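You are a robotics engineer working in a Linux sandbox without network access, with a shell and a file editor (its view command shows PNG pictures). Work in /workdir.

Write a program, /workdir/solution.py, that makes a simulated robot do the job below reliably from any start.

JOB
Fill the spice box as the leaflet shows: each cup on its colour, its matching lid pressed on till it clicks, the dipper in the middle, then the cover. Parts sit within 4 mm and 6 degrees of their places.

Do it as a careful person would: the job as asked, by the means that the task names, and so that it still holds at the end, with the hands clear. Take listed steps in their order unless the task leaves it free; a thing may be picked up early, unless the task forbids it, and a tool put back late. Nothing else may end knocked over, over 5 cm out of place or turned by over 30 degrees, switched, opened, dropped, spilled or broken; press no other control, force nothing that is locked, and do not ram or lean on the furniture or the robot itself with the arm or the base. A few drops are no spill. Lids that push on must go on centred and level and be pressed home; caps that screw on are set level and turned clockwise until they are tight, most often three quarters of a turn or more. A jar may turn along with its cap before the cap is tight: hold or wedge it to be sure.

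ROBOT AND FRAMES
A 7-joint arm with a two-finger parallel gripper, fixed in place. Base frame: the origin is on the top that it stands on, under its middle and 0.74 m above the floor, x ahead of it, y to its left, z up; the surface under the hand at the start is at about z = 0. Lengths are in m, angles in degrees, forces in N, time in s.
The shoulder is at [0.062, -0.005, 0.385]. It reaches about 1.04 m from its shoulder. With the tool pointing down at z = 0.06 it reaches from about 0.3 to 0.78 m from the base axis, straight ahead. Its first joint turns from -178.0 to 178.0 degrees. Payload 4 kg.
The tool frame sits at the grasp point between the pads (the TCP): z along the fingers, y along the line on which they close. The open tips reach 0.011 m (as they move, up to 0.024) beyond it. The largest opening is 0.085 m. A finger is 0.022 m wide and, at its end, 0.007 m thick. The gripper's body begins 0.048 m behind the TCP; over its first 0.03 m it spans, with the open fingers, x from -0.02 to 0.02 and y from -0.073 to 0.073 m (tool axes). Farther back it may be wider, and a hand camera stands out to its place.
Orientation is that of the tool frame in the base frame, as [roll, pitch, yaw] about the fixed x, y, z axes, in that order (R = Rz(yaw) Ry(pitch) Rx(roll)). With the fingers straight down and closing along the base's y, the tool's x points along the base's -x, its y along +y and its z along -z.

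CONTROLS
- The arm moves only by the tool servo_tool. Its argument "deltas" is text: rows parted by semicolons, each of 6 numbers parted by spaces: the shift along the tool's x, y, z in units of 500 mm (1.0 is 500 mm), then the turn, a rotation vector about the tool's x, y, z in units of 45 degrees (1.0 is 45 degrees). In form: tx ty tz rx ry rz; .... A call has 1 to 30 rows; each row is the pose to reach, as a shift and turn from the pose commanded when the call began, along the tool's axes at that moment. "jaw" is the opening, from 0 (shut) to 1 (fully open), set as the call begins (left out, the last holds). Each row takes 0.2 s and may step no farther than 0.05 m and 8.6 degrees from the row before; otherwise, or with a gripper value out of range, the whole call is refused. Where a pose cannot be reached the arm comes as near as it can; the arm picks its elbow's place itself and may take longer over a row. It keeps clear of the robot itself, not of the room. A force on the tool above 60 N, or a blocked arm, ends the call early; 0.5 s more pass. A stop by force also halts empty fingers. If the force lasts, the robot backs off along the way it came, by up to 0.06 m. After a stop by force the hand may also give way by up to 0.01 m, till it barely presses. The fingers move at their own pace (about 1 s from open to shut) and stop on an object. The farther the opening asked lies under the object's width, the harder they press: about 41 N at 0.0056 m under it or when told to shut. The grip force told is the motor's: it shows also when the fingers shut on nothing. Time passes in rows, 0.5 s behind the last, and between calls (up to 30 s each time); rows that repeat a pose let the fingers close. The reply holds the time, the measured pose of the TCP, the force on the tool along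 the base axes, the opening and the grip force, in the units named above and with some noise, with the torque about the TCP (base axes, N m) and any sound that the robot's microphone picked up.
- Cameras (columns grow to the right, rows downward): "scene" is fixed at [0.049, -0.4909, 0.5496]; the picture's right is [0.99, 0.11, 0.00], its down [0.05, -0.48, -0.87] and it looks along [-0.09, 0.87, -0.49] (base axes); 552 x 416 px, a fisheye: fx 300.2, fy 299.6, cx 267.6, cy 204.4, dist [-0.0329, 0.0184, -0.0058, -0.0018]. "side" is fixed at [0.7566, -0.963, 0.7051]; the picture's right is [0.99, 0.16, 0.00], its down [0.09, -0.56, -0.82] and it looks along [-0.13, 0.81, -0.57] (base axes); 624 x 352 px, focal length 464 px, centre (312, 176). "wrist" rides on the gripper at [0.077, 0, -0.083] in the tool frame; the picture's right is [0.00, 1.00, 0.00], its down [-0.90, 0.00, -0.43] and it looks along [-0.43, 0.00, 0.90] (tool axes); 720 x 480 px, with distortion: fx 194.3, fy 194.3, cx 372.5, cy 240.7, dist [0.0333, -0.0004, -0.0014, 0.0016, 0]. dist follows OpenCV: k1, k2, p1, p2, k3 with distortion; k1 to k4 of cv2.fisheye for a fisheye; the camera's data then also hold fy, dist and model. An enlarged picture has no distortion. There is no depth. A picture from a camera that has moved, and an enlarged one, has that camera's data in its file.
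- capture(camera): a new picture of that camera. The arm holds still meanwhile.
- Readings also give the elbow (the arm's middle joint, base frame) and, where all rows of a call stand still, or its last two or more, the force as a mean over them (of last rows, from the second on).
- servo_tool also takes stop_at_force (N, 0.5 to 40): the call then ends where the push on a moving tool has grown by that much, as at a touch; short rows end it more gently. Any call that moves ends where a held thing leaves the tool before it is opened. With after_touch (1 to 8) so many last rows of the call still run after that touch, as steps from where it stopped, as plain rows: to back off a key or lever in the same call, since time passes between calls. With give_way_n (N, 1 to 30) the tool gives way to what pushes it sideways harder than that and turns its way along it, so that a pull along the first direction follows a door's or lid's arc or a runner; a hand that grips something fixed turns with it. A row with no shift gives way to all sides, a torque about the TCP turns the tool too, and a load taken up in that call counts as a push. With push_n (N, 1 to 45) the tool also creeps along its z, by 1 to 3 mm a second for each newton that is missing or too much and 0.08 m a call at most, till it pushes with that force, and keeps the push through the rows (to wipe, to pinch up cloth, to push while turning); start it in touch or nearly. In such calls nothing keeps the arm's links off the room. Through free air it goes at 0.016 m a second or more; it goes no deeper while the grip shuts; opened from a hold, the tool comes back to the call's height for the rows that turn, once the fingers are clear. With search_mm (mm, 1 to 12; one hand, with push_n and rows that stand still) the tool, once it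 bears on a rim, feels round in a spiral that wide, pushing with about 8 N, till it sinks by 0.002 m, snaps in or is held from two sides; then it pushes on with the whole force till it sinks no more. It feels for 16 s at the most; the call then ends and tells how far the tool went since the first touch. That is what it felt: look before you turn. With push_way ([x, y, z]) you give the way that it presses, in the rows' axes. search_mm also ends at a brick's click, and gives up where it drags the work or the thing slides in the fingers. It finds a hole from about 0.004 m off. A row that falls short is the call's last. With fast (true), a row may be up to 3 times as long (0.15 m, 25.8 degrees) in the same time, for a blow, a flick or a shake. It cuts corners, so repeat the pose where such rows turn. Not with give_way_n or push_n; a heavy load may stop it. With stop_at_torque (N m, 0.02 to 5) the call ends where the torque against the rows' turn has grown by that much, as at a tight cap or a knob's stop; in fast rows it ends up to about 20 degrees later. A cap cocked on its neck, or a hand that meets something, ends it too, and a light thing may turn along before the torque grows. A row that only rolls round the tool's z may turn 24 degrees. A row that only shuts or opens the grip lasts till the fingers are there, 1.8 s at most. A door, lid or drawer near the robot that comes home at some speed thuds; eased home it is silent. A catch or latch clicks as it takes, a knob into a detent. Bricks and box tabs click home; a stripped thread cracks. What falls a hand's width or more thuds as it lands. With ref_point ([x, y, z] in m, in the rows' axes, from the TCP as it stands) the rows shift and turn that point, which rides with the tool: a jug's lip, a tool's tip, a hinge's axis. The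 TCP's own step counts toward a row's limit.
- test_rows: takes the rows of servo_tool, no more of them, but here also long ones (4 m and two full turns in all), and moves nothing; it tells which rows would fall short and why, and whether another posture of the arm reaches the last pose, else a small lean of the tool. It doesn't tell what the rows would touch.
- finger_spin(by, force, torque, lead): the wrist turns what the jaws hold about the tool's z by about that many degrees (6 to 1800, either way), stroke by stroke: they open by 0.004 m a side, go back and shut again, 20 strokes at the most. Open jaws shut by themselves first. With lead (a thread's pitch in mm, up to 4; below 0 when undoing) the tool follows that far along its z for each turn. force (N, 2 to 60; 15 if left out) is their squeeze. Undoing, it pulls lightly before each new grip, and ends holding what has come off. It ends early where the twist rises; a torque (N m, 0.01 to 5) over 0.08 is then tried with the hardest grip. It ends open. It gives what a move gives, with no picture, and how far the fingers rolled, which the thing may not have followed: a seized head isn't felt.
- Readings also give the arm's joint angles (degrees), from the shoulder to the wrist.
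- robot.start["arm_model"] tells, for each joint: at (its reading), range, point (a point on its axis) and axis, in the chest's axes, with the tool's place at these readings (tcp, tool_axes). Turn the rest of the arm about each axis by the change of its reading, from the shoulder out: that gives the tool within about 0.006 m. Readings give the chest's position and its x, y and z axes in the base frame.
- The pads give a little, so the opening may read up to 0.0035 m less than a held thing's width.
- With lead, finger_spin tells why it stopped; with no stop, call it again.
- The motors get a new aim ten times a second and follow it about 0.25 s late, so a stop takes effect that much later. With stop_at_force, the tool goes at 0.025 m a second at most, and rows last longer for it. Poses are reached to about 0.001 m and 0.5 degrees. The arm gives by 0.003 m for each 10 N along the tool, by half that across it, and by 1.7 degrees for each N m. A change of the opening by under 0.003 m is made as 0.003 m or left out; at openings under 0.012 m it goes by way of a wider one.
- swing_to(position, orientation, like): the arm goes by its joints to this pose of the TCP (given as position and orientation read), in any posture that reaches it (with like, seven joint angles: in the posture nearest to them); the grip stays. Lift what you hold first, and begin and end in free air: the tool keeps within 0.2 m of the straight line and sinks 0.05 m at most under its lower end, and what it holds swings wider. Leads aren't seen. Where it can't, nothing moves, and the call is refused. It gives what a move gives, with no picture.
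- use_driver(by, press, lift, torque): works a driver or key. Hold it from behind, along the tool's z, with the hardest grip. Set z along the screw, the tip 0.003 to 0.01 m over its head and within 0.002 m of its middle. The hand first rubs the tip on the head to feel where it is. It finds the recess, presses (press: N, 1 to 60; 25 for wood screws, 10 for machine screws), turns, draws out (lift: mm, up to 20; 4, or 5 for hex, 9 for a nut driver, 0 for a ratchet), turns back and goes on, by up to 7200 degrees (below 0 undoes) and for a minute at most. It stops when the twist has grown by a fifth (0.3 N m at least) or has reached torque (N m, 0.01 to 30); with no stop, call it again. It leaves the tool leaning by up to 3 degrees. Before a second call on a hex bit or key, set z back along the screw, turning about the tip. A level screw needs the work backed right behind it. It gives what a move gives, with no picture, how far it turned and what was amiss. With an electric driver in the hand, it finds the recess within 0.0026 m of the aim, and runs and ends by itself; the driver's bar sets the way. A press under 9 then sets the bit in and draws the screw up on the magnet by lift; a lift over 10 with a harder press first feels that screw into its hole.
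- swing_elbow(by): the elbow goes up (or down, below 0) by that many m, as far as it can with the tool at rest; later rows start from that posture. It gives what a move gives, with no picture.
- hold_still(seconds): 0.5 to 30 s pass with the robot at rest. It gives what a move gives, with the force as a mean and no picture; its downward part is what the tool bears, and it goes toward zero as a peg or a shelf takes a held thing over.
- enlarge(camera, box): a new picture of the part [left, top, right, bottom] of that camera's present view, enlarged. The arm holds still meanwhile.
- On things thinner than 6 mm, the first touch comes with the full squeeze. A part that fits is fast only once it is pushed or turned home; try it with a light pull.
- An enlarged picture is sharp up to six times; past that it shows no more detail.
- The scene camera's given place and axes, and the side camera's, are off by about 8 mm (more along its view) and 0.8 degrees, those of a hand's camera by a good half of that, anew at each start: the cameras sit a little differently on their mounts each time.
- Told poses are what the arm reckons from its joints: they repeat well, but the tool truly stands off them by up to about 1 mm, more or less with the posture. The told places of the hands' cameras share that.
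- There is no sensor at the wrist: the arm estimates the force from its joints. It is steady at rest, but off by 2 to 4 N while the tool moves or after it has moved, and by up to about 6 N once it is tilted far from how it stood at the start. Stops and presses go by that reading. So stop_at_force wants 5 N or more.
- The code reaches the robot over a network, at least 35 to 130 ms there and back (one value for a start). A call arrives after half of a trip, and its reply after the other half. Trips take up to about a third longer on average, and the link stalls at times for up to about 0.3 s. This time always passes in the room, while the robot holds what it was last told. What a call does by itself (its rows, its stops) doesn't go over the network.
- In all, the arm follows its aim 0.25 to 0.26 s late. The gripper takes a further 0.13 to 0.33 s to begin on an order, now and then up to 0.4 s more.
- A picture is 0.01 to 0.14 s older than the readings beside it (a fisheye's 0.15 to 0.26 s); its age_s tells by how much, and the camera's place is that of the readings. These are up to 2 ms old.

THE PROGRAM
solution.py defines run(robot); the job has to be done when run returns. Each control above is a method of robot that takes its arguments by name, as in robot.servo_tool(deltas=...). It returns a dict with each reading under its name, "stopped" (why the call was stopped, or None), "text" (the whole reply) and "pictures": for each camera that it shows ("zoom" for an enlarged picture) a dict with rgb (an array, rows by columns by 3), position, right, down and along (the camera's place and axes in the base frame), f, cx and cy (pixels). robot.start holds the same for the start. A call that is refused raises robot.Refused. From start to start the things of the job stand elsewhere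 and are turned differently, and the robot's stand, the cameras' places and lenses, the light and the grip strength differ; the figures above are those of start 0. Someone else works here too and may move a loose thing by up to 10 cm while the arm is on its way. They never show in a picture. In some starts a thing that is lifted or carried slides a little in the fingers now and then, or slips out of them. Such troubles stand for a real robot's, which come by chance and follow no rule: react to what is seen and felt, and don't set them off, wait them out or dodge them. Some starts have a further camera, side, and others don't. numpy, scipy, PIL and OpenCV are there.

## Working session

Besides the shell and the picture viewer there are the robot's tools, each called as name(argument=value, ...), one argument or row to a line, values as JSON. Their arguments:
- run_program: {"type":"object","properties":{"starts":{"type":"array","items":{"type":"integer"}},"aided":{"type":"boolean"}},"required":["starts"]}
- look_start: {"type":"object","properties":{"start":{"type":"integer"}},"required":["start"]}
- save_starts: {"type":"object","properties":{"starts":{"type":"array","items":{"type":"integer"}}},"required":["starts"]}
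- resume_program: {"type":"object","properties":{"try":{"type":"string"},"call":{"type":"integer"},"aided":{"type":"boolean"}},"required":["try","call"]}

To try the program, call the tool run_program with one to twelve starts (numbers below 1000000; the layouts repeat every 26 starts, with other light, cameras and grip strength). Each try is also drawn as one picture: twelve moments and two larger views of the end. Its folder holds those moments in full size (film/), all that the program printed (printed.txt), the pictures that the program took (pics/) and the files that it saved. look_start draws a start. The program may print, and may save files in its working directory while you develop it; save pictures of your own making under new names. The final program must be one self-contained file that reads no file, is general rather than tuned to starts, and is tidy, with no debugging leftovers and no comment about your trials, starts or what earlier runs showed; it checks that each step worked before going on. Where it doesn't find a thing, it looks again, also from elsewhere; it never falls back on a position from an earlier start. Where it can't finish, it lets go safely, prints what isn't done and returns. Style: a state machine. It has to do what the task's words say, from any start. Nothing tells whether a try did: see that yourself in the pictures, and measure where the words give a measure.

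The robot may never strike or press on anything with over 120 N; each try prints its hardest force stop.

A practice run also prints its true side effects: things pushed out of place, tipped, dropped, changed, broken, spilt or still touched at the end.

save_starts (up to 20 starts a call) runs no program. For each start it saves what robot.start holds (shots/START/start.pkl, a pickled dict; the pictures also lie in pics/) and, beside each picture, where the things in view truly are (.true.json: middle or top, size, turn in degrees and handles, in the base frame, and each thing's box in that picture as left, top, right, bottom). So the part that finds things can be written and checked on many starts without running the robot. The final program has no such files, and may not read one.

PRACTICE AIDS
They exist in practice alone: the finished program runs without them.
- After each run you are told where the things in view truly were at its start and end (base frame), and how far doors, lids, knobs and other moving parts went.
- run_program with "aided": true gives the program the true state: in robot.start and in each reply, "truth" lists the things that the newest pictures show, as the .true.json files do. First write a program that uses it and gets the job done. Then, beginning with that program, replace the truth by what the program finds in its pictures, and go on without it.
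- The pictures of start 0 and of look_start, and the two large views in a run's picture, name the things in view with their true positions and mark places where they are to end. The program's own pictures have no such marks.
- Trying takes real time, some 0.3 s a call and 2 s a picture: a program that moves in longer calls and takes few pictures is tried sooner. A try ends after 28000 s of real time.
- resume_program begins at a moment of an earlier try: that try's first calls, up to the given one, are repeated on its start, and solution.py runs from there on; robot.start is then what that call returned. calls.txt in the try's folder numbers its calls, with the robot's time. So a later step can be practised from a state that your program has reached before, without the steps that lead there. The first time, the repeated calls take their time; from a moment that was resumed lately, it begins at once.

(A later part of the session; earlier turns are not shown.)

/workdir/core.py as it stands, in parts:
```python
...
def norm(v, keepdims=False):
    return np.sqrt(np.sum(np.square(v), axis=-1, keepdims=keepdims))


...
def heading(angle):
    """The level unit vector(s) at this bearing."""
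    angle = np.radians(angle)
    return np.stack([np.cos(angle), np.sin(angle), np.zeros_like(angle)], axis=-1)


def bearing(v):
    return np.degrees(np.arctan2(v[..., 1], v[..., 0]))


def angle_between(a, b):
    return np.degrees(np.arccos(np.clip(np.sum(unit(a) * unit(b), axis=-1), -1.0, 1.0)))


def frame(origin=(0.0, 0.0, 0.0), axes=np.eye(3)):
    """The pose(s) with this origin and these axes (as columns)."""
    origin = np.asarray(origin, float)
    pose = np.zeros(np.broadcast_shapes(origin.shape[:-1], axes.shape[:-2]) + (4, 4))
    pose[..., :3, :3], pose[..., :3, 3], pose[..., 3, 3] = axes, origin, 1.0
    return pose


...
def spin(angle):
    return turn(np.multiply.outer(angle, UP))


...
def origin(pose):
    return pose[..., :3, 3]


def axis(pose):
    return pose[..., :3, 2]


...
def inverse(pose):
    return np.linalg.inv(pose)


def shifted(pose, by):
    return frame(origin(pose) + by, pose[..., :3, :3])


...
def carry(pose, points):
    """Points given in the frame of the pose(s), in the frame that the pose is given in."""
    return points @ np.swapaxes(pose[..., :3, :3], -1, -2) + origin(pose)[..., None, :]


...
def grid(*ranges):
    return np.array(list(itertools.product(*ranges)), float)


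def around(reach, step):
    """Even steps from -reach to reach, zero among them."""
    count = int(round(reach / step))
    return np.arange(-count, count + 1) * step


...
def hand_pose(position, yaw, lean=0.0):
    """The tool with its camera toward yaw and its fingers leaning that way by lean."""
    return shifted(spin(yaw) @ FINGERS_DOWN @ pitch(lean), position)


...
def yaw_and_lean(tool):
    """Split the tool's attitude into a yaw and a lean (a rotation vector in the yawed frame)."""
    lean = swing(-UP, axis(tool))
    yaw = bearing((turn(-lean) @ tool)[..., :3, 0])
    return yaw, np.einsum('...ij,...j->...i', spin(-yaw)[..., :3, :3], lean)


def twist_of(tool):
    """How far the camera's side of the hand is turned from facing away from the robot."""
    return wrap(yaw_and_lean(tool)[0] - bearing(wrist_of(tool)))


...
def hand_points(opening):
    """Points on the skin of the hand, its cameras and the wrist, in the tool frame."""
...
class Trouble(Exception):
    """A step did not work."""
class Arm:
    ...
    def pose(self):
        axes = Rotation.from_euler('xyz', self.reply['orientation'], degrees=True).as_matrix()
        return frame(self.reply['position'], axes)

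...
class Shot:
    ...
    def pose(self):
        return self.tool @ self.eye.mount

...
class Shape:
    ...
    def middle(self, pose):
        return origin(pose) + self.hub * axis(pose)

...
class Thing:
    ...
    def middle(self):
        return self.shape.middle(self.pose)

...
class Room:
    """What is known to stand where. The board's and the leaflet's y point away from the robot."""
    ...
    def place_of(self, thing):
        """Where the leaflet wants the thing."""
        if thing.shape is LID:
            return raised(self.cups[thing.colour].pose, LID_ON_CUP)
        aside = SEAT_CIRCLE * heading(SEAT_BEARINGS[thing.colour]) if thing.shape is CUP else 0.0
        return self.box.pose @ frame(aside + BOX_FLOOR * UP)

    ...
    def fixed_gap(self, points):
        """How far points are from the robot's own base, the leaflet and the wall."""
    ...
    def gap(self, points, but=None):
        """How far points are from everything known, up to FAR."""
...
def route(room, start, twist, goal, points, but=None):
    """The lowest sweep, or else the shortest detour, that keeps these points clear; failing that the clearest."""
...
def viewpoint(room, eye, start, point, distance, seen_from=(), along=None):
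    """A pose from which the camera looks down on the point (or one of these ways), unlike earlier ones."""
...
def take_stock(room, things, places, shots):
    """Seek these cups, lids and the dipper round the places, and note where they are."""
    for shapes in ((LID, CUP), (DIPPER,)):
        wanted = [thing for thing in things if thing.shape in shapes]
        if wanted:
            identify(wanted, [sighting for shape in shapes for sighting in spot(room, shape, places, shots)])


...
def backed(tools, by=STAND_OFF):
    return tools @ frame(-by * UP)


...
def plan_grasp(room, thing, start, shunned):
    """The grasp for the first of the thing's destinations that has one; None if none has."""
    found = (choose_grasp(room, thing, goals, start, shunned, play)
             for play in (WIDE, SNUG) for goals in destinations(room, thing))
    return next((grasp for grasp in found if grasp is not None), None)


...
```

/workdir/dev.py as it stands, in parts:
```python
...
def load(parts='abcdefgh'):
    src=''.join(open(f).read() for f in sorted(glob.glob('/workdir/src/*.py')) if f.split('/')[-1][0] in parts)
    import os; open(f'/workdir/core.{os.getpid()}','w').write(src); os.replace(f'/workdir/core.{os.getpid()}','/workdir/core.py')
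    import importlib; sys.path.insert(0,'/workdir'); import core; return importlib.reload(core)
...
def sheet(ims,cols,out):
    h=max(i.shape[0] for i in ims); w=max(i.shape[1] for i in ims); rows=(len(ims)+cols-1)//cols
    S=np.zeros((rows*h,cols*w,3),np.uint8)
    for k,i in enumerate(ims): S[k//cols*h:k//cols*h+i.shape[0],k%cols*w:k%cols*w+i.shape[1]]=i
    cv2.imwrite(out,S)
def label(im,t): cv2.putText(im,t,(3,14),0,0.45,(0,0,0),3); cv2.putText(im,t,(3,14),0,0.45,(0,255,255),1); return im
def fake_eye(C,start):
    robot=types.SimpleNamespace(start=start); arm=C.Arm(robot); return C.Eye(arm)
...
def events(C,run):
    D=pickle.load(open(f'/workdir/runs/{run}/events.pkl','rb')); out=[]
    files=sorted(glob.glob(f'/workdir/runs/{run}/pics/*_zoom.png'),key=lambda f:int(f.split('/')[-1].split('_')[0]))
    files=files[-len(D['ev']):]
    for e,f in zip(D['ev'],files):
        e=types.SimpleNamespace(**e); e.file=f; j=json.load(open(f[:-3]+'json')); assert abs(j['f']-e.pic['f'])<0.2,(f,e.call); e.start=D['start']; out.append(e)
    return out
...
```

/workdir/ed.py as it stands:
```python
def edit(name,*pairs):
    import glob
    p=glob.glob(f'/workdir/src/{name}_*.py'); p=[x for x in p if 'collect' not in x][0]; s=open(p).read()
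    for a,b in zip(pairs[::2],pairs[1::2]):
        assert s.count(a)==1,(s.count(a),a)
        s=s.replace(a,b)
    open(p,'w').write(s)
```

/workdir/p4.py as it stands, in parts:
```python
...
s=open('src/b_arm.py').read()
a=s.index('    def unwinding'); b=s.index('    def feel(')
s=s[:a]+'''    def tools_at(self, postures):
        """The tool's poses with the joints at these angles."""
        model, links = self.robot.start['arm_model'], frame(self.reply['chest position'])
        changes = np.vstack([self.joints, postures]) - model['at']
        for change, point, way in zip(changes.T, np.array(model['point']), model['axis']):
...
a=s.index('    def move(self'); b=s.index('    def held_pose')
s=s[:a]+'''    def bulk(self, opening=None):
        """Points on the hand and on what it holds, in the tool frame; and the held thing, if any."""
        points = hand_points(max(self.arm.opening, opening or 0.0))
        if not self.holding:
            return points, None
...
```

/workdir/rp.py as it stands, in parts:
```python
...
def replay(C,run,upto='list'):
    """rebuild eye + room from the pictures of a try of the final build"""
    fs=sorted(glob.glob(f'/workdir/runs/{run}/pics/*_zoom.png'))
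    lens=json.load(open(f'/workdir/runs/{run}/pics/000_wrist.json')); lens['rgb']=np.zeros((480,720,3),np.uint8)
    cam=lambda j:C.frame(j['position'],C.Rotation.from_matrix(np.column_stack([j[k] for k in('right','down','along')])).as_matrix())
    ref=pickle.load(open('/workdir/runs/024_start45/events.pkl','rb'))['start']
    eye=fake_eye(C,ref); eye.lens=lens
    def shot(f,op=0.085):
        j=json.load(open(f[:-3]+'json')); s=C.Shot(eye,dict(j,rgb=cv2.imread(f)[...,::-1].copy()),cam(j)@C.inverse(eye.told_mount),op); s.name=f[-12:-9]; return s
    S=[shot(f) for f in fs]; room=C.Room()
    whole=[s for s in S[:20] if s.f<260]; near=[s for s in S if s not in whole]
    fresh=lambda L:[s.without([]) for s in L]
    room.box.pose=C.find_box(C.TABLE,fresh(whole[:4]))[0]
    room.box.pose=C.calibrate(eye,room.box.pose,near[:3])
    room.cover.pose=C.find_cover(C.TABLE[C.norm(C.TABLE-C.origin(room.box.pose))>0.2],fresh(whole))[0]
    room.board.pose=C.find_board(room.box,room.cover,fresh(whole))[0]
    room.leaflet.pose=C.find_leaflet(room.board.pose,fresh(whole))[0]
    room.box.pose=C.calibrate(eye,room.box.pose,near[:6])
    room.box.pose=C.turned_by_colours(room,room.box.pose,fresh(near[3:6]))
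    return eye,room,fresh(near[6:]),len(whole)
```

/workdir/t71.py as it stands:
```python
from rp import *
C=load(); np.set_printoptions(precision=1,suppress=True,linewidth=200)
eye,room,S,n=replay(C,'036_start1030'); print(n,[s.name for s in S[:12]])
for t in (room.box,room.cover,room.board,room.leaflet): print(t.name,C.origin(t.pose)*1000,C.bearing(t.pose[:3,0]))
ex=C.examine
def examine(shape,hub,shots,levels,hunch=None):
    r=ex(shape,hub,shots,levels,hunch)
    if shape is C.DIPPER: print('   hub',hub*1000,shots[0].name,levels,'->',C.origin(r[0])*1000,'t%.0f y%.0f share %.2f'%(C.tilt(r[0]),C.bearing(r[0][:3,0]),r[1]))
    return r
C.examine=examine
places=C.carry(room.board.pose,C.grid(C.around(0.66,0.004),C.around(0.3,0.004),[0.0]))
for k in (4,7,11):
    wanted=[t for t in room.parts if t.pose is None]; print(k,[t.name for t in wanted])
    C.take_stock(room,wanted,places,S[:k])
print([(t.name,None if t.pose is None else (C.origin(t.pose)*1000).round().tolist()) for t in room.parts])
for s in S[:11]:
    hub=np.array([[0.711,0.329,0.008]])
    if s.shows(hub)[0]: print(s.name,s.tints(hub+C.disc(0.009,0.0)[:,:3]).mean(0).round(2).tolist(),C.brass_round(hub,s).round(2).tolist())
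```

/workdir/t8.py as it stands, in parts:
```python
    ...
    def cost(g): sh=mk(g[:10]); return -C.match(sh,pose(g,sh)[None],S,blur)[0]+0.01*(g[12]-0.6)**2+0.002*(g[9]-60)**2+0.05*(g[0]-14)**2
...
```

```bash
cd /workdir; cat src/d_shape.py
```

```text
# ---------------------------------------------------------------------------------------------
# The things' shapes, and fitting them to pictures
# ---------------------------------------------------------------------------------------------

BOARD_TOP, BOARD_HALF = 0.012, np.array([0.43, 0.14])
LEAFLET_FACE, LEAFLET_HALF = shifted(turn([60.0, 0.0, 0.0]), [0.0, -0.019, 0.134]), np.array([0.21, 0.15])
BOX_FLOOR, SEAT_CIRCLE = 0.012, 0.062
SEAT_BEARINGS = np.array([18.0, 90.0, 162.0, 234.0, 306.0])
LID_ON_CUP = 0.035                # the height of a clicked lid's foot above the cup's
SPICE_LEVEL = 0.0317              # above a cup's foot
HANDLE_OFFSET = 0.013             # the dipper's handle stands this far along its x
COLOUR_NAMES = ('yellow', 'red', 'white', 'green', 'black')     # in the order of the seats
CREASE, PAINT, RIM_LINE, OUTLINE, INSIDE = range(5)


def circle(radius, height, rule, count, faces=1.0, at=(0.0, 0.0)):
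    """Edge points as rows: place, direction, the normals of the two faces that meet there, rule.

    The rule tells when the edge shows: a crease when either face does, paint when the wall does, a rim line
    when the flat face does, an outline when only one face does, and an edge inside when one can look in.
    """
    out = heading(np.arange(count) * 360.0 / count)
    return np.column_stack([radius * out + [*at, height], np.cross(UP, out), out,
                            np.tile(faces * UP, (count, 1)), np.full(count, rule)])


def line(start, end, first, second, rule, count):
    places = np.linspace(start, end, count)
    rest = [*unit(np.subtract(end, start)), *first, *second, rule]
    return np.column_stack([places, np.tile(rest, (count, 1))])


def panel(pose, half_x, half_y):
    """The four edges of a rectangle round the origin of the pose."""
    corners = carry(pose, np.array([(1, 1, 0), (-1, 1, 0), (-1, -1, 0), (1, -1, 0)]) * [half_x, half_y, 0.0])
    return np.vstack([line(a, b, axis(pose), UP, PAINT, 45) for a, b in zip(corners, np.roll(corners, 1, 0))])


def ramp(value):
    return np.clip(value / 0.1, 0.0, 1.0)


@dataclass(eq=False)
class Shape:
    edges: np.ndarray
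    walls: np.ndarray             # (radius, height) of points on the outline of its round walls
    solids: list                  # cylinders that fill it: (radius, foot, top, shift along x)
    hub: float                    # the height of its plainest circle
    radius: float                 # of a ball round the hub that holds it
    round: bool = True            # whether a turn about its axis leaves it the same
    paint: np.ndarray = None      # points that bear its colour, with their normals
    brim: float = np.inf          # what is higher than this does not show from below

    @cached_property
    def bodies(self):
        """For each of its solids, points on the rims; for a flat thing, points on its edges."""
        return [np.array([r * heading(a) + [x, 0.0, z] for z in (foot, top)
                          for a in np.arange(0, 360, 10 if r > 0.05 else 20)])
                for r, foot, top, x in self.solids] or [self.edges[:, :3]]

    @cached_property
    def skin(self):
        return np.vstack(self.bodies)

    def middle(self, pose):
        return origin(pose) + self.hub * axis(pose)

    def outline(self, poses, eye, thin=1):
        """The edge points, their directions and how well they show from the eye, in own frames."""
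        eye = np.einsum('nji,nj->ni', poses[:, :3, :3], eye - origin(poses)).astype(np.float32)
        edges, walls = self.edges[::thin].astype(np.float32), self.walls[::thin].astype(np.float32)
        places, first, second, rule = edges[:, :3], edges[:, 6:9], edges[:, 9:12], edges[:, 12]
        away = norm(eye, keepdims=True)
        a = (eye @ first.T - np.sum(places * first, 1)) / away
        b = (eye @ second.T - np.sum(places * second, 1)) / away
        shows = np.select([rule == CREASE, rule == PAINT, rule == RIM_LINE, rule == OUTLINE],
                          [ramp(np.maximum(a, b)), ramp(a - 0.05), ramp(b - 0.15), ramp(0.12 - a * np.sign(b))],
                          ramp(0.05 - a) * ramp(b - 0.45))
        aside = norm(eye[:, :2], keepdims=True)
        grazing = np.arccos(np.minimum(walls[:, 0] / np.maximum(aside, 1e-6), 1.0))
        angle = np.arctan2(eye[:, 1:2], eye[:, :1]) + grazing * walls[:, 2]
        sides = np.stack([walls[:, 0] * np.cos(angle), walls[:, 0] * np.sin(angle), walls[:, 1] + 0 * angle], -1)
        hidden = (np.append(places[:, 2], walls[:, 1]) > self.brim) & (eye[:, 2:] < -0.3 * away)
        return (np.concatenate([np.broadcast_to(places, (len(eye),) + places.shape), sides], 1),
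                np.vstack([edges[:, 3:6], np.tile(UP.astype(np.float32), (len(walls), 1))]),
                np.hstack([shows, ramp((aside - walls[:, 0]) / away - 0.25)]) * ~hidden)

    def project(self, poses, shot, thin=1):
        """Its edge points in the picture: pixels, unit normals and weights."""
        camera = shot.pose
        places, directions, shows = self.outline(poses, origin(camera), thin)
        into = (inverse(camera) @ poses).astype(np.float32)
        seen, along = carry(into, places), directions @ np.swapaxes(into[:, :3, :3], 1, 2)
        flat = seen[..., :2] / np.maximum(seen[..., 2:], 1e-3)
        along = along[..., :2] - flat * along[..., 2:]
        pixels = flat * shot.f + shot.centre.astype(np.float32)
        length = norm(along)
        normals = along[..., ::-1] * np.float32([1, -1]) / np.maximum(length, 1e-6)[..., None]
        return pixels, normals, shows * np.minimum(length, 1.0)


def wall(foot, top, count):
    """A round wall between two (radius, height)."""
    return np.array([(*place, side) for side in (-1, 1) for place in np.linspace(foot, top, count)])


def handle_edges():
    """The edges of the dipper's handle, a flat upright bar. Its top end shines, and so counts for more."""
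    edges = []
    for x, y in grid((-1, 1), (-1, 1)):
        corner = np.array([HANDLE_OFFSET + 0.0009 * x, 0.0038 * y, 0.0597])
        edges += [line(corner - 0.038 * UP, corner - 0.003 * UP, (x, 0, 0), (0, y, 0), OUTLINE, 13),
                  line(corner - [0.0, 0.0008 * y, 0.0], corner * [1, 0, 1], (x, 0, 0), UP, CREASE, 6),
                  line(corner - [0.0005 * x, 0.0, 0.0], corner - [0.0009 * x, 0.0, 0.0], (0, y, 0), UP, CREASE, 2)]
    return np.vstack(edges)


def disc(radius, height):
    """Points on a painted top, with their normals."""
    return np.array([[*(part * radius * heading(a) + height * UP), *UP] for part in (0.5, 1.0)
                     for a in range(0, 360, 30)])


CUP = Shape(np.vstack([circle(0.0246, 0.0417, CREASE, 72), circle(0.0243, SPICE_LEVEL, INSIDE, 30),
                       circle(0.0252, 0.0277, PAINT, 48), circle(0.0252, 0.0148, PAINT, 48),
                       circle(0.025, 0.0008, CREASE, 30, -1)]),
            wall((0.025, 0.005), (0.025, 0.038), 9), [(0.025, 0.0, 0.042, 0.0)], hub=0.04, radius=0.045,
            paint=np.vstack([disc(0.013, SPICE_LEVEL), circle(0.025, 0.021, PAINT, 24)[:, [0, 1, 2, 6, 7, 8]]]))
LID = Shape(np.vstack([circle(0.0264, 0.0084, CREASE, 90), circle(0.0277, 0.0, CREASE, 30, -1),
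                       circle(0.0265, 0.0, RIM_LINE, 54, -1), circle(0.0262, 0.008, INSIDE, 54, -1),
                       circle(0.0078, 0.0236, OUTLINE, 36), circle(0.008, 0.0163, OUTLINE, 24, -1)]),
            wall((0.008, 0.018), (0.008, 0.022), 3), [(0.028, 0.0, 0.0095, 0.0), (0.008, 0.0095, 0.026, 0.0)],
            hub=0.009, radius=0.034, paint=disc(0.004, 0.026), brim=0.01)
DIPPER = Shape(np.vstack([circle(0.014, 0.018, CREASE, 42), circle(0.0128, 0.018, CREASE, 21),
                          circle(0.0115, 0.002, INSIDE, 12), circle(0.0125, 0.0003, CREASE, 30, -1), handle_edges()]),
               wall((0.0127, 0.002), (0.0138, 0.016), 6),
               [(0.014, 0.0, 0.018, 0.0), (0.004, 0.018, 0.06, HANDLE_OFFSET)], hub=0.009, radius=0.054, round=False)
COVER = Shape(np.vstack([circle(0.1069, 0.0688, OUTLINE, 120), circle(0.107, 0.0, PAINT, 60),
                         circle(0.0125, 0.0985, CREASE, 36), circle(0.013, 0.085, PAINT, 18)]),
              wall((0.107, 0.01), (0.107, 0.06), 6), [(0.108, 0.0, 0.072, 0.0), (0.013, 0.072, 0.099, 0.0)],
              hub=0.07, radius=0.125)
BOX = Shape(np.vstack([circle(radius, 0.024, CREASE, 33, at=SEAT_CIRCLE * heading(b)[:2])
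                       for b in SEAT_BEARINGS for radius in (0.0272, 0.0288)]
                      + [circle(0.0259, 0.0124, INSIDE, 24, at=SEAT_CIRCLE * heading(b)[:2]) for b in SEAT_BEARINGS]
                      + [circle(radius, 0.0208, CREASE, 21) for radius in (0.0162, 0.0181)]
                      + [circle(radius, 0.0223, CREASE, 39) for radius in (0.0978, 0.1002)]
                      + [circle(0.107, 0.0, PAINT, 60), circle(0.1068, 0.0115, OUTLINE, 90)]),
            np.zeros((0, 3)), [(0.107, 0.0, 0.024, 0.0)], hub=0.024, radius=0.11, round=False)
BOARD = Shape(panel(frame([0.0, 0.0, BOARD_TOP]), *BOARD_HALF), np.zeros((0, 3)), [], hub=BOARD_TOP, radius=0.45,
              round=False)
LEAFLET = Shape(panel(LEAFLET_FACE, *LEAFLET_HALF), np.zeros((0, 3)), [], hub=0.13, radius=0.26, round=False)


def match(shape, poses, shots, blur):
    """For each pose, how well the shape's edges lie on those of the pictures, give or take blur."""
    total, weight = np.zeros(len(poses)), np.zeros(len(poses))
    for shot in shots:
        edge_field = shot.edge_field(blur * shot.scale(shape.middle(poses).mean(0)))
        for part in np.array_split(np.arange(len(poses)), len(poses) // 1500 + 1):
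            pixels, normals, shows = shape.project(poses[part], shot, thin=3 if blur > 0.001 else 2)
            found, (x, y) = sample(edge_field, pixels), np.moveaxis(normals, -1, 0)
            total[part] += np.sum(shows * (found[..., 0] * (x * x - y * y) + found[..., 1] * 2 * x * y), 1)
            weight[part] += np.sum(shows * (0.3 + 0.7 * sample(shot.clear, pixels)), 1)
    return total / (weight + 5.0)


def trace(shape, poses, shots, blur):
    """Like match, but it counts only sharp lines, and none twice. This holds up better amid clutter."""
    total, weight = np.zeros(len(poses)), np.zeros(len(poses))
    for shot in shots:
        field = shot.line_field(blur * shot.scale(shape.middle(poses).mean(0)))
        for part in np.array_split(np.arange(len(poses)), len(poses) // 1500 + 1):
            pixels, normals, shows = shape.project(poses[part], shot, thin=3 if blur > 0.001 else 1)
            layer = np.rint(np.arctan2(normals[..., 1], normals[..., 0]) * 12 / np.pi).astype(int) % 12
            x, y = (np.clip(pixels[..., k] + 0.5, 0, shot.rgb.shape[1 - k] - 1).astype(int) for k in (0, 1))
            total[part] += np.sum(shows * field[layer, y, x], 1)
            weight[part] += np.sum(shows * (0.5 + 0.5 * shot.clear[y, x]), 1)
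    return total / (weight + 5.0)


def nudged(shape, pose, steps):
    """The pose(s) shifted and turned about the shape's hub, by steps of six numbers in base axes."""
    axes = (turn(steps[..., 3:]) @ pose)[..., :3, :3]
    return frame(shape.middle(pose) + steps[..., :3] - shape.hub * axes[..., 2], axes)


def search(shape, seeds, shots, freedom, blur, measure=match, keep=12):
    """Breed the best of the seeds toward a better match. Each row of freedom is one way to vary."""
    chance, poses = np.random.default_rng(0), seeds
    for fine in (1.0, 1.0, 0.7, 0.5, 0.35):
        best = poses[np.argsort(-measure(shape, poses, shots, blur * fine))[:keep]]
        steps = chance.normal(size=(len(best), 25, len(freedom))) @ freedom * 0.7 * fine
        poses = np.concatenate([best, nudged(shape, best[:, None], steps).reshape(-1, 4, 4)])
    return poses[np.argmax(measure(shape, poses, shots, blur * 0.3))]


def find_edges(shape, pose, shot, reach):
    """Seek the picture's edge across each of the shape's, within reach: offsets, and their weights."""
    pixels, normals, shows = (part[0] for part in shape.project(pose[None], shot))
    reach = max(reach * shot.scale(shape.middle(pose)), 1.5)
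    across = np.linspace(-reach, reach, 21)
    probes = pixels[:, None] + across[:, None] * normals[:, None]
    aside = normals[:, None, ::-1] * [1, -1]
    slope, wrong = (norm(sample(shot.smooth, probes + way) - sample(shot.smooth, probes - way)) / 2
                    for way in (normals[:, None], aside))
    peak = (slope[:, 1:-1] >= slope[:, :-2]) & (slope[:, 1:-1] > slope[:, 2:])
    merit = peak * (np.sqrt(slope) * np.exp(-(across / reach) ** 2))[:, 1:-1]
    rows, best = np.arange(len(pixels)), merit.argmax(1) + 1
    before, here, after = (slope[rows, best + step] for step in (-1, 0, 1))
    offset = across[best] + (across[1] - across[0]) * np.clip(
        (after - before) / np.maximum(4 * here - 2 * before - 2 * after, 1e-6), -0.5, 0.5)
    sure = peak.any(1) * here ** 2 / (here ** 2 + 6 * wrong[rows, best] ** 2 + (0.6 * shot.faint) ** 2)
    found = pixels + offset[:, None] * normals
    return found, normals, shows * (sample(shot.clear, pixels) > 0.99), sure * sample(shot.novelty, found)


def refine(shape, pose, shots, freedom, reaches=(0.002, 0.0012, 0.0008, 0.0008)):
    """Draw the pose onto the pictures' edges. Gives the pose and the share of its edges borne out."""
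    for reach in reaches:
        trials = nudged(shape, pose, np.vstack([np.zeros(6), 0.1 * freedom]))
        misses, slopes, weights, borne, shown = [], [], [], 0.0, 0.0
        for shot in shots:
            found, normals, shows, sure = find_edges(shape, pose, shot, reach)
            scale = shot.scale(shape.middle(pose))
            miss = np.sum((shape.project(trials, shot)[0] - found) * normals, -1) / (0.4 + 0.0002 * scale)
            misses, slopes = misses + [miss[0]], slopes + [(miss[1:] - miss[0]).T / 0.1]
            weights.append(shows * sure)
            borne, shown = borne + np.sum(shows * sure * np.exp(-(miss[0] / 2.5) ** 2)), shown + shows.sum()
        miss, slope, weight = np.hstack(misses), np.vstack(slopes), np.hstack(weights)
        step = np.zeros(len(freedom))
        for _ in range(6):
            trust = slope.T * weight / (1 + (miss + slope @ step) ** 2)
            step = -np.linalg.solve(trust @ slope + np.eye(len(step)), trust @ miss)
        pose = nudged(shape, pose, step @ freedom)
    return pose, borne / (shown + 15.0)


def freedoms(shift=(1, 1, 1), turns=(1, 1, 1)):
    """Ways for a pose to vary, along and about the base axes, in steps of 2 mm and 5 degrees."""
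    ways = np.diag([*np.multiply(shift, 0.002), *np.multiply(turns, 5.0)])
    return ways[ways.any(1)]
```

```bash
cd /workdir; sed -i "s/return eye,room,fresh(near\[6:\]),len(whole)/return eye,room,near[6:],len(whole)/" rp.py; OMP_NUM_THREADS=1 python3 t71.py
```

```text
4 ['031', '034', '036', '039', '042', '044', '047', '050', '052', '056', '058', '062']
box [350.5 -66.7  12. ] 56.9218042252159
cover [ 176.1 -294.8   12. ] 0.0
board [408.7 -16.5   0. ] -134.84127663005637
leaflet [ 643.2 -167.9   -0. ] -134.5001733859257
4 ['yellow cup', 'red cup', 'white cup', 'green cup', 'black cup', 'yellow lid', 'red lid', 'white lid', 'green lid', 'black lid', 'dipper']
   hub [713.2 329.5  15. ] 036 [0.0] -> [711.3 329.5   0. ] t0 y-8 share 0.34
7 ['dipper']
   hub [713.2 329.5  15. ] 036 [0.0] -> [711.3 329.5   0. ] t0 y-8 share 0.34
11 ['dipper']
   hub [713.2 329.5  15. ] 036 [0.0] -> [711.3 329.5   0. ] t0 y-8 share 0.34
   hub [ 291.  -418.4   15. ] 056 [0.0] -> [ 303.3 -399.6   22.5] t104 y4 share 0.38
   hub [ 260.  -466.6   15. ] 056 [0.0] -> [ 258.1 -454.1   20. ] t82 y55 share 0.35
   hub [ 327.8 -443.8   15. ] 056 [0.0] -> [ 337.2 -459.1   13.9] t108 y-5 share 0.36
[('yellow cup', [519.0, 76.0, 20.0]), ('red cup', [826.0, 149.0, 1.0]), ('white cup', [626.0, 68.0, 12.0]), ('green cup', [810.0, 250.0, 6.0]), ('black cup', [557.0, 4.0, 17.0]), ('yellow lid', [623.0, 195.0, 12.0]), ('red lid', [496.0, 199.0, 12.0]), ('white lid', [434.0, 137.0, 12.0]), ('green lid', [561.0, 133.0, 12.0]), ('black lid', [638.0, 300.0, 12.0]), ('dipper', [304.0, -400.0, 18.0]), ('cover', [176.0, -295.0, 12.0])]
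036 [0.16, -0.73, -0.18] [0.35]
039 [0.2, -0.92, -0.38] [0.69]
042 [0.2, -0.87, -0.38] [0.56]
052 [0.18, -0.77, -0.09] [0.43]
```

```bash
cd /workdir; cat > t72.py <<'E'
from rp import *
C=load(); np.set_printoptions(precision=1,suppress=True,linewidth=200)
eye,room,S,n=replay(C,'036_start1026'); print(n,[s.name for s in S])
for t in (room.box,room.cover,room.board,room.leaflet): print(t.name,C.origin(t.pose)*1000,C.bearing(t.pose[:3,0]))
places=C.carry(room.board.pose,C.grid(C.around(0.66,0.004),C.around(0.3,0.004),[0.0]))
C.take_stock(room,[t for t in room.parts if t.pose is None],places,S[:4])
red=room.cups[1]; red.pose=C.frame([0.89,0.087,0.0])
pickle.dump({t.name:t.pose for t in [room.box,room.board,room.leaflet]+room.parts},open('r1026.pkl','wb'))
print('fixed gap',room.fixed_gap(red.middle[None])*1000, C.carry(C.inverse(room.board.pose),red.middle[None])*1000,C.carry(C.inverse(room.leaflet.pose),red.middle[None])*1000)
start=C.hand_pose([0.6,0.1,0.25],0,20)
for d in (0.2,0.245,0.3,0.35):
    try: t=C.viewpoint(room,eye,start,red.middle,d,(),C.ASLANT); print(d,C.origin(t)*1000,C.twist_of(t),C.angle_between(C.axis(t),-C.UP))
    except C.Trouble as e: print(d,e)
g=C.plan_grasp(room,red,start,[]); print(g and (C.origin(red.pose@g.tool)*1000,C.twist_of(red.pose@g.tool),C.yaw_and_lean(red.pose@g.tool),g.play))
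sel=[s for s in S if '056'<=s.name<='078']
sheet([label(cv2.resize(s.rgb[...,::-1].copy(),(480,400)),s.name+' '+str(s.picture['position'])) for s in sel],3,'v/a.png')
E
OMP_NUM_THREADS=1 python3 t72.py
```

```text
4 ['031', '033', '036', '038', '041', '049', '050', '056', '060', '068', '071', '074', '078', '085', '086', '091', '094', '101', '102', '107', '110', '112', '119', '120', '126']
box [402.3 -22.4  12. ] -134.6938602629612
cover [ 224.  -203.4   12. ] 0.0
board [433.9  12.6   0. ] -134.77214234404573
leaflet [ 678.7 -110.3    0. ] -135.37490278153697
fixed gap [73.] [[-374.1  271.4   40. ]] [[-289.    8.   40.]]
0.2 there is no place to look from
0.245 [802.2 152.6 146.9] -62.32415425957407 34.0
0.3 [761.7 103.  198.3] -22.803880614042555 34.00000000000001
0.35 [744.1  67.4 244.9] 0.47858394046880903 34.0
(array([882.7,  94.3,  39.3]), np.float64(-66.29578595858389), (np.float64(-45.00000000000003), array([  0., -48.,   0.])), 0.018)
```

View /workdir/v/a.png

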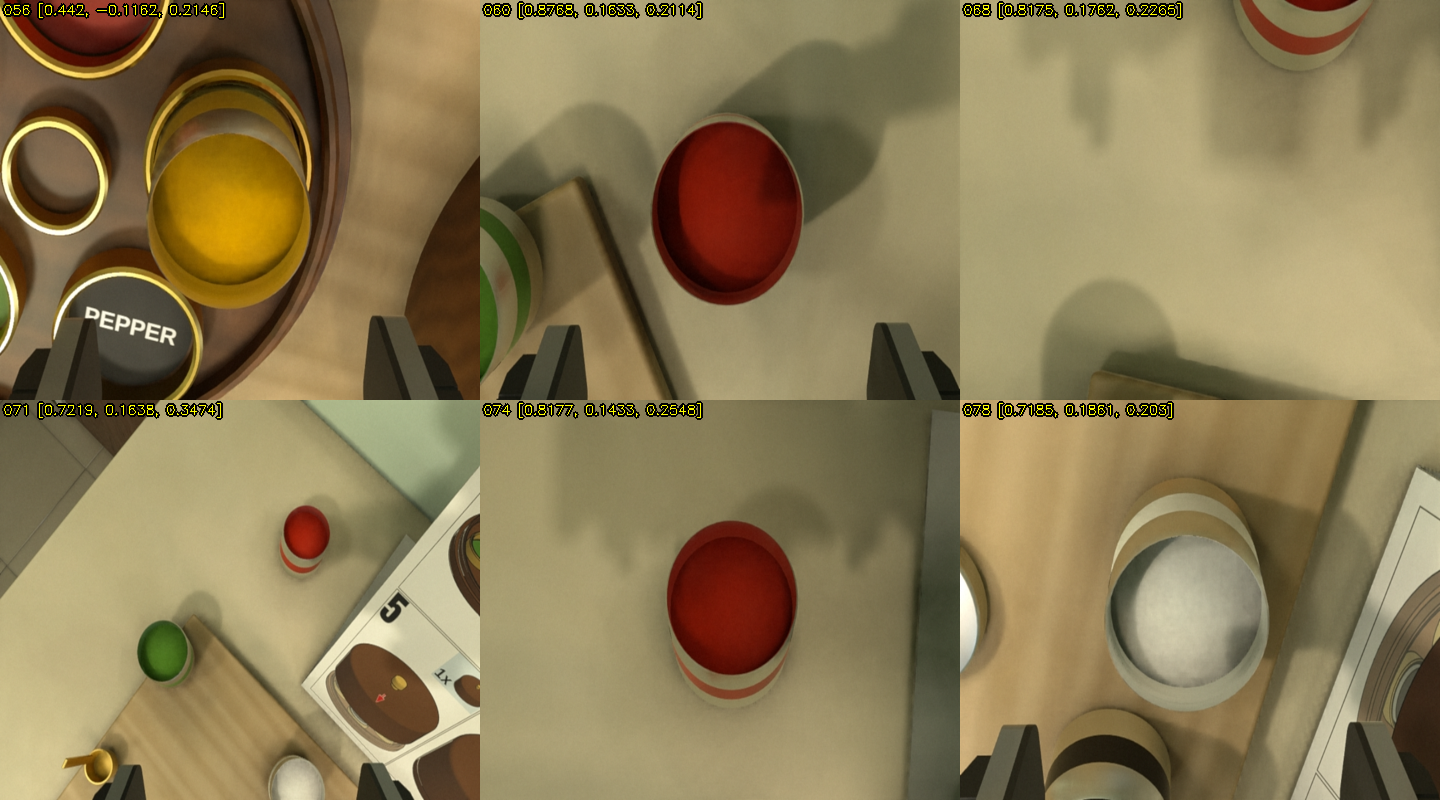

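```bash
cd /workdir; ls shots | tr '\n' ' '; echo; ls data | tr '\n' ' '; echo; head -c 600 lay.txt; echo; ls runs | wc -l; for d in runs/*; do n=$(ls $d/pics 2>/dev/null | wc -l); [ $n -gt 0 ] && echo -n "$(basename $d):$n "; done; echo; grep -l plan_grasp t*.py | tr '\n' ' '; df -h . | tail -1
```

```text
0 1 10 11 12 13 14 15 16 17 18 19 2 20 21 22 23 24 25 3 4 5 6 7 8 9 
s0.pkl s19.pkl 
--- 0 [0.5405, -0.0548, 0.333] ['scene', 'wrist', 'side'] 15
   spice box          [0.532, -0.201, 0.024] r=0.569 yaw -132.0 tilt 0 z [0.012, 0.036] 
   spice box cover    [0.844, -0.371, 0.062] r=0.922 yaw 133.0 tilt 0 z [0.012, 0.111] 
   black knobbed lid  [0.215, 0.03, 0.025] r=0.217 yaw -71.0 tilt 0 z [0.012, 0.038] 
   spice box leaflet  [0.692, 0.112, 0.133] r=0.701 yaw -48.0 tilt 0 z [0.0, 0.265] 
   pale work board    [0.547, -0.12, 0.006] r=0.560 yaw -45.0 tilt 0 z [0.0, 0.012] 
--- 1 [0.3737, 0.3533, 0.3135] ['scene', 'wrist', 'side'] 13
   spice box          [0.296, -0.054, 0.024] 
143
027_start45:28 028_start45:14 033_start45:14 034_start45:20 035_start1013:160 035_start1014:140 035_start1015:160 035_start1016:158 035_start1017:136 035_start1018:168 035_start1019:162 035_start1020:160 035_start1021:138 035_start1022:138 035_start1023:154 035_start1024:172 036_start1025:140 036_start1026:76 036_start1027:156 036_start1028:146 036_start1029:170 036_start1030:146 036_start1031:142 036_start1032:150 036_start1033:136 036_start1034:144 036_start1035:146 036_start1036:142 
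t18.py t27.py t37.py t45.py t54.py t61.py t72.py /dev/vda        252G  3.0G   79G   4% /
```

```bash
cd /workdir; cat > mklay.py <<'E'
from dev import *
L={}
for f in sorted(glob.glob('runs/*/events.pkl')):
    run=f.split('/')[1]; s=int(run.split('start')[1])%26
    if s in L: continue
    try: D=pickle.load(open(f,'rb'))
    except Exception: continue
    if 'ev' not in D or not D['ev'] or D['ev'][0]['state']!='survey': continue
    for e in D['ev']:
        if e['state']=='approach' and all(p[0] is not None for p in e['poses'].values()) and not any(p[1] for p in e['poses'].values()):
            L[s]={k:p[0] for k,p in e['poses'].items()}; break
print(sorted(L)); pickle.dump(L,open('layouts.pkl','wb'))
C=load()
for s,P in sorted(L.items()):
    b=C.inverse(P['board']); q=np.array([C.origin(b@p) for k,p in P.items() if k not in('board','leaflet','cover','box')])
    print(s,'base in board',(C.origin(b)[:2]*1000).round(),'y',(q[:,1].min()*1000).round(),(q[:,1].max()*1000).round(),'x',(q[:,0].min()*1000).round(),'rmax',max(C.norm(C.origin(p)) for k,p in P.items() if k not in('board','leaflet')).round(3),'leaflet',(C.origin(b@P['leaflet'])[:2]*1000).round(),'cover',(C.origin(b@P['cover'])[:2]*1000).round(),'box',(C.origin(b@P['box'])[:2]*1000).round())
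E
OMP_NUM_THREADS=1 python3 mklay.py
```

```text
[0, 1, 2, 3, 4, 5, 6, 7, 8, 9, 10, 11, 12, 13, 14, 15, 16, 17, 18, 19, 20, 21, 22, 23, 24, 25]
0 base in board [-474. -300.] y -127.0 178.0 x -465.0 rmax 0.923 leaflet [-60. 266.] cover [387.  31.] box [ 45. -67.]
1 base in board [ 226. -305.] y -138.0 138.0 x -472.0 rmax 0.823 leaflet [-32. 266.] cover [300.  -1.] box [ 57. -56.]
2 base in board [ 328. -302.] y -152.0 178.0 x -478.0 rmax 0.874 leaflet [  2. 275.] cover [301.   1.] box [47.  0.]
3 base in board [ 311. -293.] y -91.0 214.0 x -481.0 rmax 0.858 leaflet [-10. 297.] cover [370.  19.] box [93.  7.]
4 base in board [ 310. -306.] y -156.0 116.0 x -497.0 rmax 0.879 leaflet [ -7. 268.] cover [296.  -1.] box [42. -1.]
5 base in board [ 326. -304.] y -153.0 187.0 x -441.0 rmax 0.839 leaflet [ 13. 259.] cover [399.  11.] box [45.  1.]
6 base in board [ 330. -300.] y -148.0 113.0 x -464.0 rmax 0.895 leaflet [ 18. 274.] cover [298.   3.] box [ 53. -26.]
7 base in board [ 285. -304.] y -130.0 162.0 x -416.0 rmax 0.836 leaflet [ 18. 266.] cover [299.  -1.] box [44. -0.]
8 base in board [ 246. -304.] y -176.0 171.0 x -424.0 rmax 0.792 leaflet [  2. 262.] cover [369.  32.] box [ 38. -80.]
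9 base in board [ 326. -301.] y -148.0 179.0 x -457.0 rmax 0.857 leaflet [ -2. 275.] cover [297.   0.] box [49. 32.]
10 base in board [ 242. -283.] y -154.0 167.0 x -456.0 rmax 0.775 leaflet [-16. 280.] cover [386.   5.] box [45. -1.]
11 base in board [ 275. -302.] y -178.0 168.0 x -430.0 rmax 0.816 leaflet [  8. 260.] cover [300.  -1.] box [44.  1.]
12 base in board [ 316. -303.] y -118.0 193.0 x -415.0 rmax 0.867 leaflet [-80. 261.] cover [301.  -1.] box [48.  0.]
13 base in board [ 273. -303.] y -151.0 170.0 x -469.0 rmax 0.85 leaflet [ -2. 270.] cover [298.  -1.] box [43.  0.]
14 base in board [ 246. -285.] y -172.0 198.0 x -444.0 rmax 0.778 leaflet [ 39. 282.] cover [301.  -2.] box [46. -2.]
15 base in board [ 253. -276.] y -172.0 187.0 x -459.0 rmax 0.786 leaflet [ -4. 284.] cover [299.   3.] box [45.  1.]
16 base in board [ 278. -301.] y -91.0 179.0 x -461.0 rmax 0.839 leaflet [-56. 273.] cover [362.  31.] box [78. -7.]
17 base in board [ 272. -305.] y -144.0 171.0 x -461.0 rmax 0.836 leaflet [ -1. 265.] cover [298.  -4.] box [ 48. -12.]
18 base in board [ 324. -308.] y -105.0 159.0 x -456.0 rmax 0.876 leaflet [ 44. 270.] cover [301.  -0.] box [ 45. -39.]
19 base in board [ 325. -305.] y -154.0 132.0 x -467.0 rmax 0.864 leaflet [-41. 273.] cover [296.  -3.] box [43. -3.]
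20 base in board [ 274. -304.] y -159.0 120.0 x -463.0 rmax 0.85 leaflet [-41. 263.] cover [383.   7.] box [ 71. -46.]
21 base in board [ 274. -304.] y -181.0 139.0 x -466.0 rmax 0.831 leaflet [ -3. 272.] cover [298.  -2.] box [ 40. -98.]
22 base in board [ 329. -302.] y -137.0 157.0 x -453.0 rmax 0.849 leaflet [  7. 268.] cover [300.   1.] box [ 48. -22.]
23 base in board [ 307. -285.] y -148.0 124.0 x -501.0 rmax 0.857 leaflet [-55. 285.] cover [385.   6.] box [44. -3.]
24 base in board [ 226. -302.] y -174.0 154.0 x -464.0 rmax 0.785 leaflet [-20. 263.] cover [298.   2.] box [ 49. -28.]
25 base in board [ 239. -284.] y -118.0 177.0 x -459.0 rmax 0.789 leaflet [-50. 276.] cover [299.  -0.] box [ 40. -16.]
```

```bash
cd /workdir; python3 - <<'E'
from ed import edit
edit('e','''    """A pose from which the camera looks down on the point (or one of these ways), unlike earlier ones."""
''','''    """A pose from which the camera looks down on the point (or one of these ways), unlike earlier ones.

    It is this far from the point, or farther if there is no room.
    """
''','''    if np.isinf(cost.min()):
        raise Trouble('there is no place to look from')
    return tools[np.argmin(cost)]
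''','''    if np.isfinite(cost.min()):
        return tools[np.argmin(cost)]
    if distance > 0.45:
        raise Trouble('there is no place to look from')
    return viewpoint(room, eye, start, point, distance + 0.025, seen_from, along)
''')
E
cat > t73.py <<'E'
from dev import *
C=load(); L=pickle.load(open('layouts.pkl','rb')); np.set_printoptions(precision=0,suppress=True,linewidth=200)
eye=fake_eye(C,pickle.load(open('runs/024_start45/events.pkl','rb'))['start'])
half=int(sys.argv[1]); n=0; bad=[]
for s in sorted(L)[half::2]:
    room=C.Room(); things=[room.box,room.board,room.leaflet]+room.parts
    for k,thing in enumerate(room.parts):
        for t in things: t.pose=L[s][t.name].copy(); t.placed=False
        for t in room.parts[:k]: t.pose=room.place_of(t); t.placed=True
        home=thing.pose.copy(); inb=C.inverse(room.board.pose)
        r=C.norm(C.origin(home)[:2]); yb=C.origin(inb@home)[1]
        if 0.42<r<0.7 and abs(yb)<0.1 and thing.shape is not C.COVER: continue
        for a in range(0,360,45):
            p=C.shifted(C.spin(a*1.7)@C.frame(axes=home[:3,:3]) if False else home,0.095*C.heading(a))
            q=C.origin(inb@p); on=np.all(np.abs(q[:2])<C.BOARD_HALF)
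            if thing.shape is not C.COVER: p=C.frame([*p[:2,3],0.012*on],C.spin(a*1.7)[:3,:3])
            thing.pose=p
            skin=C.carry(p,thing.shape.skin)+0.013*C.UP
            if room.gap(skin,thing).min()<0.004: continue
            n+=1; start=C.hand_pose([0.45,0.0,0.25] if s not in(19,) else [0.3,0.3,0.25],0,10); start=C.hand_pose(C.origin(room.box.pose)+0.2*C.UP,C.bearing(C.origin(room.box.pose)),5)
            why=[]
            try:
                v=C.viewpoint(room,eye,start,thing.middle,0.2); C.route(room,start,C.twist_of(start),v,C.hand_points(0.085))
            except C.Trouble as e: why.append(str(e)); v=start
            g=C.plan_grasp(room,thing,v,[])
            if g is None: why.append('no grasp')
            else:
                try: C.route(room,v,C.twist_of(v),C.backed(p@g.tool),C.hand_points(g.opening))
                except C.Trouble as e: why.append('pick '+str(e))
            if why: print(s,thing.name,'r %.0f'%(C.norm(C.origin(p)[:2])*1000),'board',q[:2]*1000,'leaflet',C.origin(C.inverse(room.leaflet.pose)@p)[:2]*1000,why,flush=True); bad.append((s,k,p))
print(n,len(bad)); pickle.dump(bad,open(f'bad{half}.pkl','wb'))
E
export OMP_NUM_THREADS=1; (timeout 560 python3 t73.py 0 > o1.txt & timeout 560 python3 t73.py 1 > o2.txt; wait); cat o1.txt o2.txt | cut -c1-150 | head -90
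```

```text
0 cover r 1010 board [455.  98.] leaflet [ 526. -131.] ['no grasp']
0 cover r 965 board [454. -36.] leaflet [ 535. -265.] ['no grasp']
0 cover r 1012 board [482.  31.] leaflet [ 558. -196.] ['no grasp']
12 red cup r 855 board [-328.  260.] leaflet [-248.   -6.] ['no grasp']
3 green cup r 834 board [-267.  309.] leaflet [-257.    7.] ['no grasp']
23 red cup r 794 board [-306.  219.] leaflet [-252.  -62.] ['no grasp']
```

```bash
cd /workdir; cat > t74.py <<'E'
from rp import *
C=load(); half=int(sys.argv[1]); out={}
DIP={1013:(685,324,15),1014:(219,209,30),1015:(637,317,30),1016:(809,334,30),1017:(675,304,42),1018:(714,333,42),1019:(684,286,42),1020:(800,333,14),1021:(666,307,42),1022:(623,222,42),1023:(750,-202,42),1024:(230,721,15),1025:(692,220,42),1026:(712,313,42),1027:(755,285,30),1028:(327,685,30),1029:(252,731,8),1030:(711,329,30),1031:(694,240,42),1032:(771,379,15),1033:(284,632,42),1034:(691,332,30),1035:(767,314,14),1036:(785,321,30)}
for s in sorted(DIP)[half::2]:
    run=glob.glob(f'runs/03[56]_start{s}')[0][5:]
    try: eye,room,S,n=replay(C,run)
    except Exception as e: print(s,repr(e)); continue
    out[s]=dict(run=run,mount=eye.mount,poses={t.name:t.pose for t in (room.box,room.cover,room.board,room.leaflet)},dip=DIP[s],n=n)
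    print(s,n,flush=True)
    pickle.dump(out,open(f'rep{half}.pkl','wb'))
E
export OMP_NUM_THREADS=1; (timeout 570 python3 t74.py 0 > o1.txt 2>&1 & timeout 570 python3 t74.py 1 > o2.txt 2>&1; wait); cat o1.txt o2.txt | tr '\n' ';'
```

```text
1013 4;1015 4;1017 4;1019 4;1021 4;1023 4;1025 4;1027 4;1029 4;1031 4;1033 4;1035 5;1014 8;1016 4;1018 4;1020 4;1022 4;1024 4;1026 4;1028 4;1030 4;1032 4;1034 5;1036 4;
```

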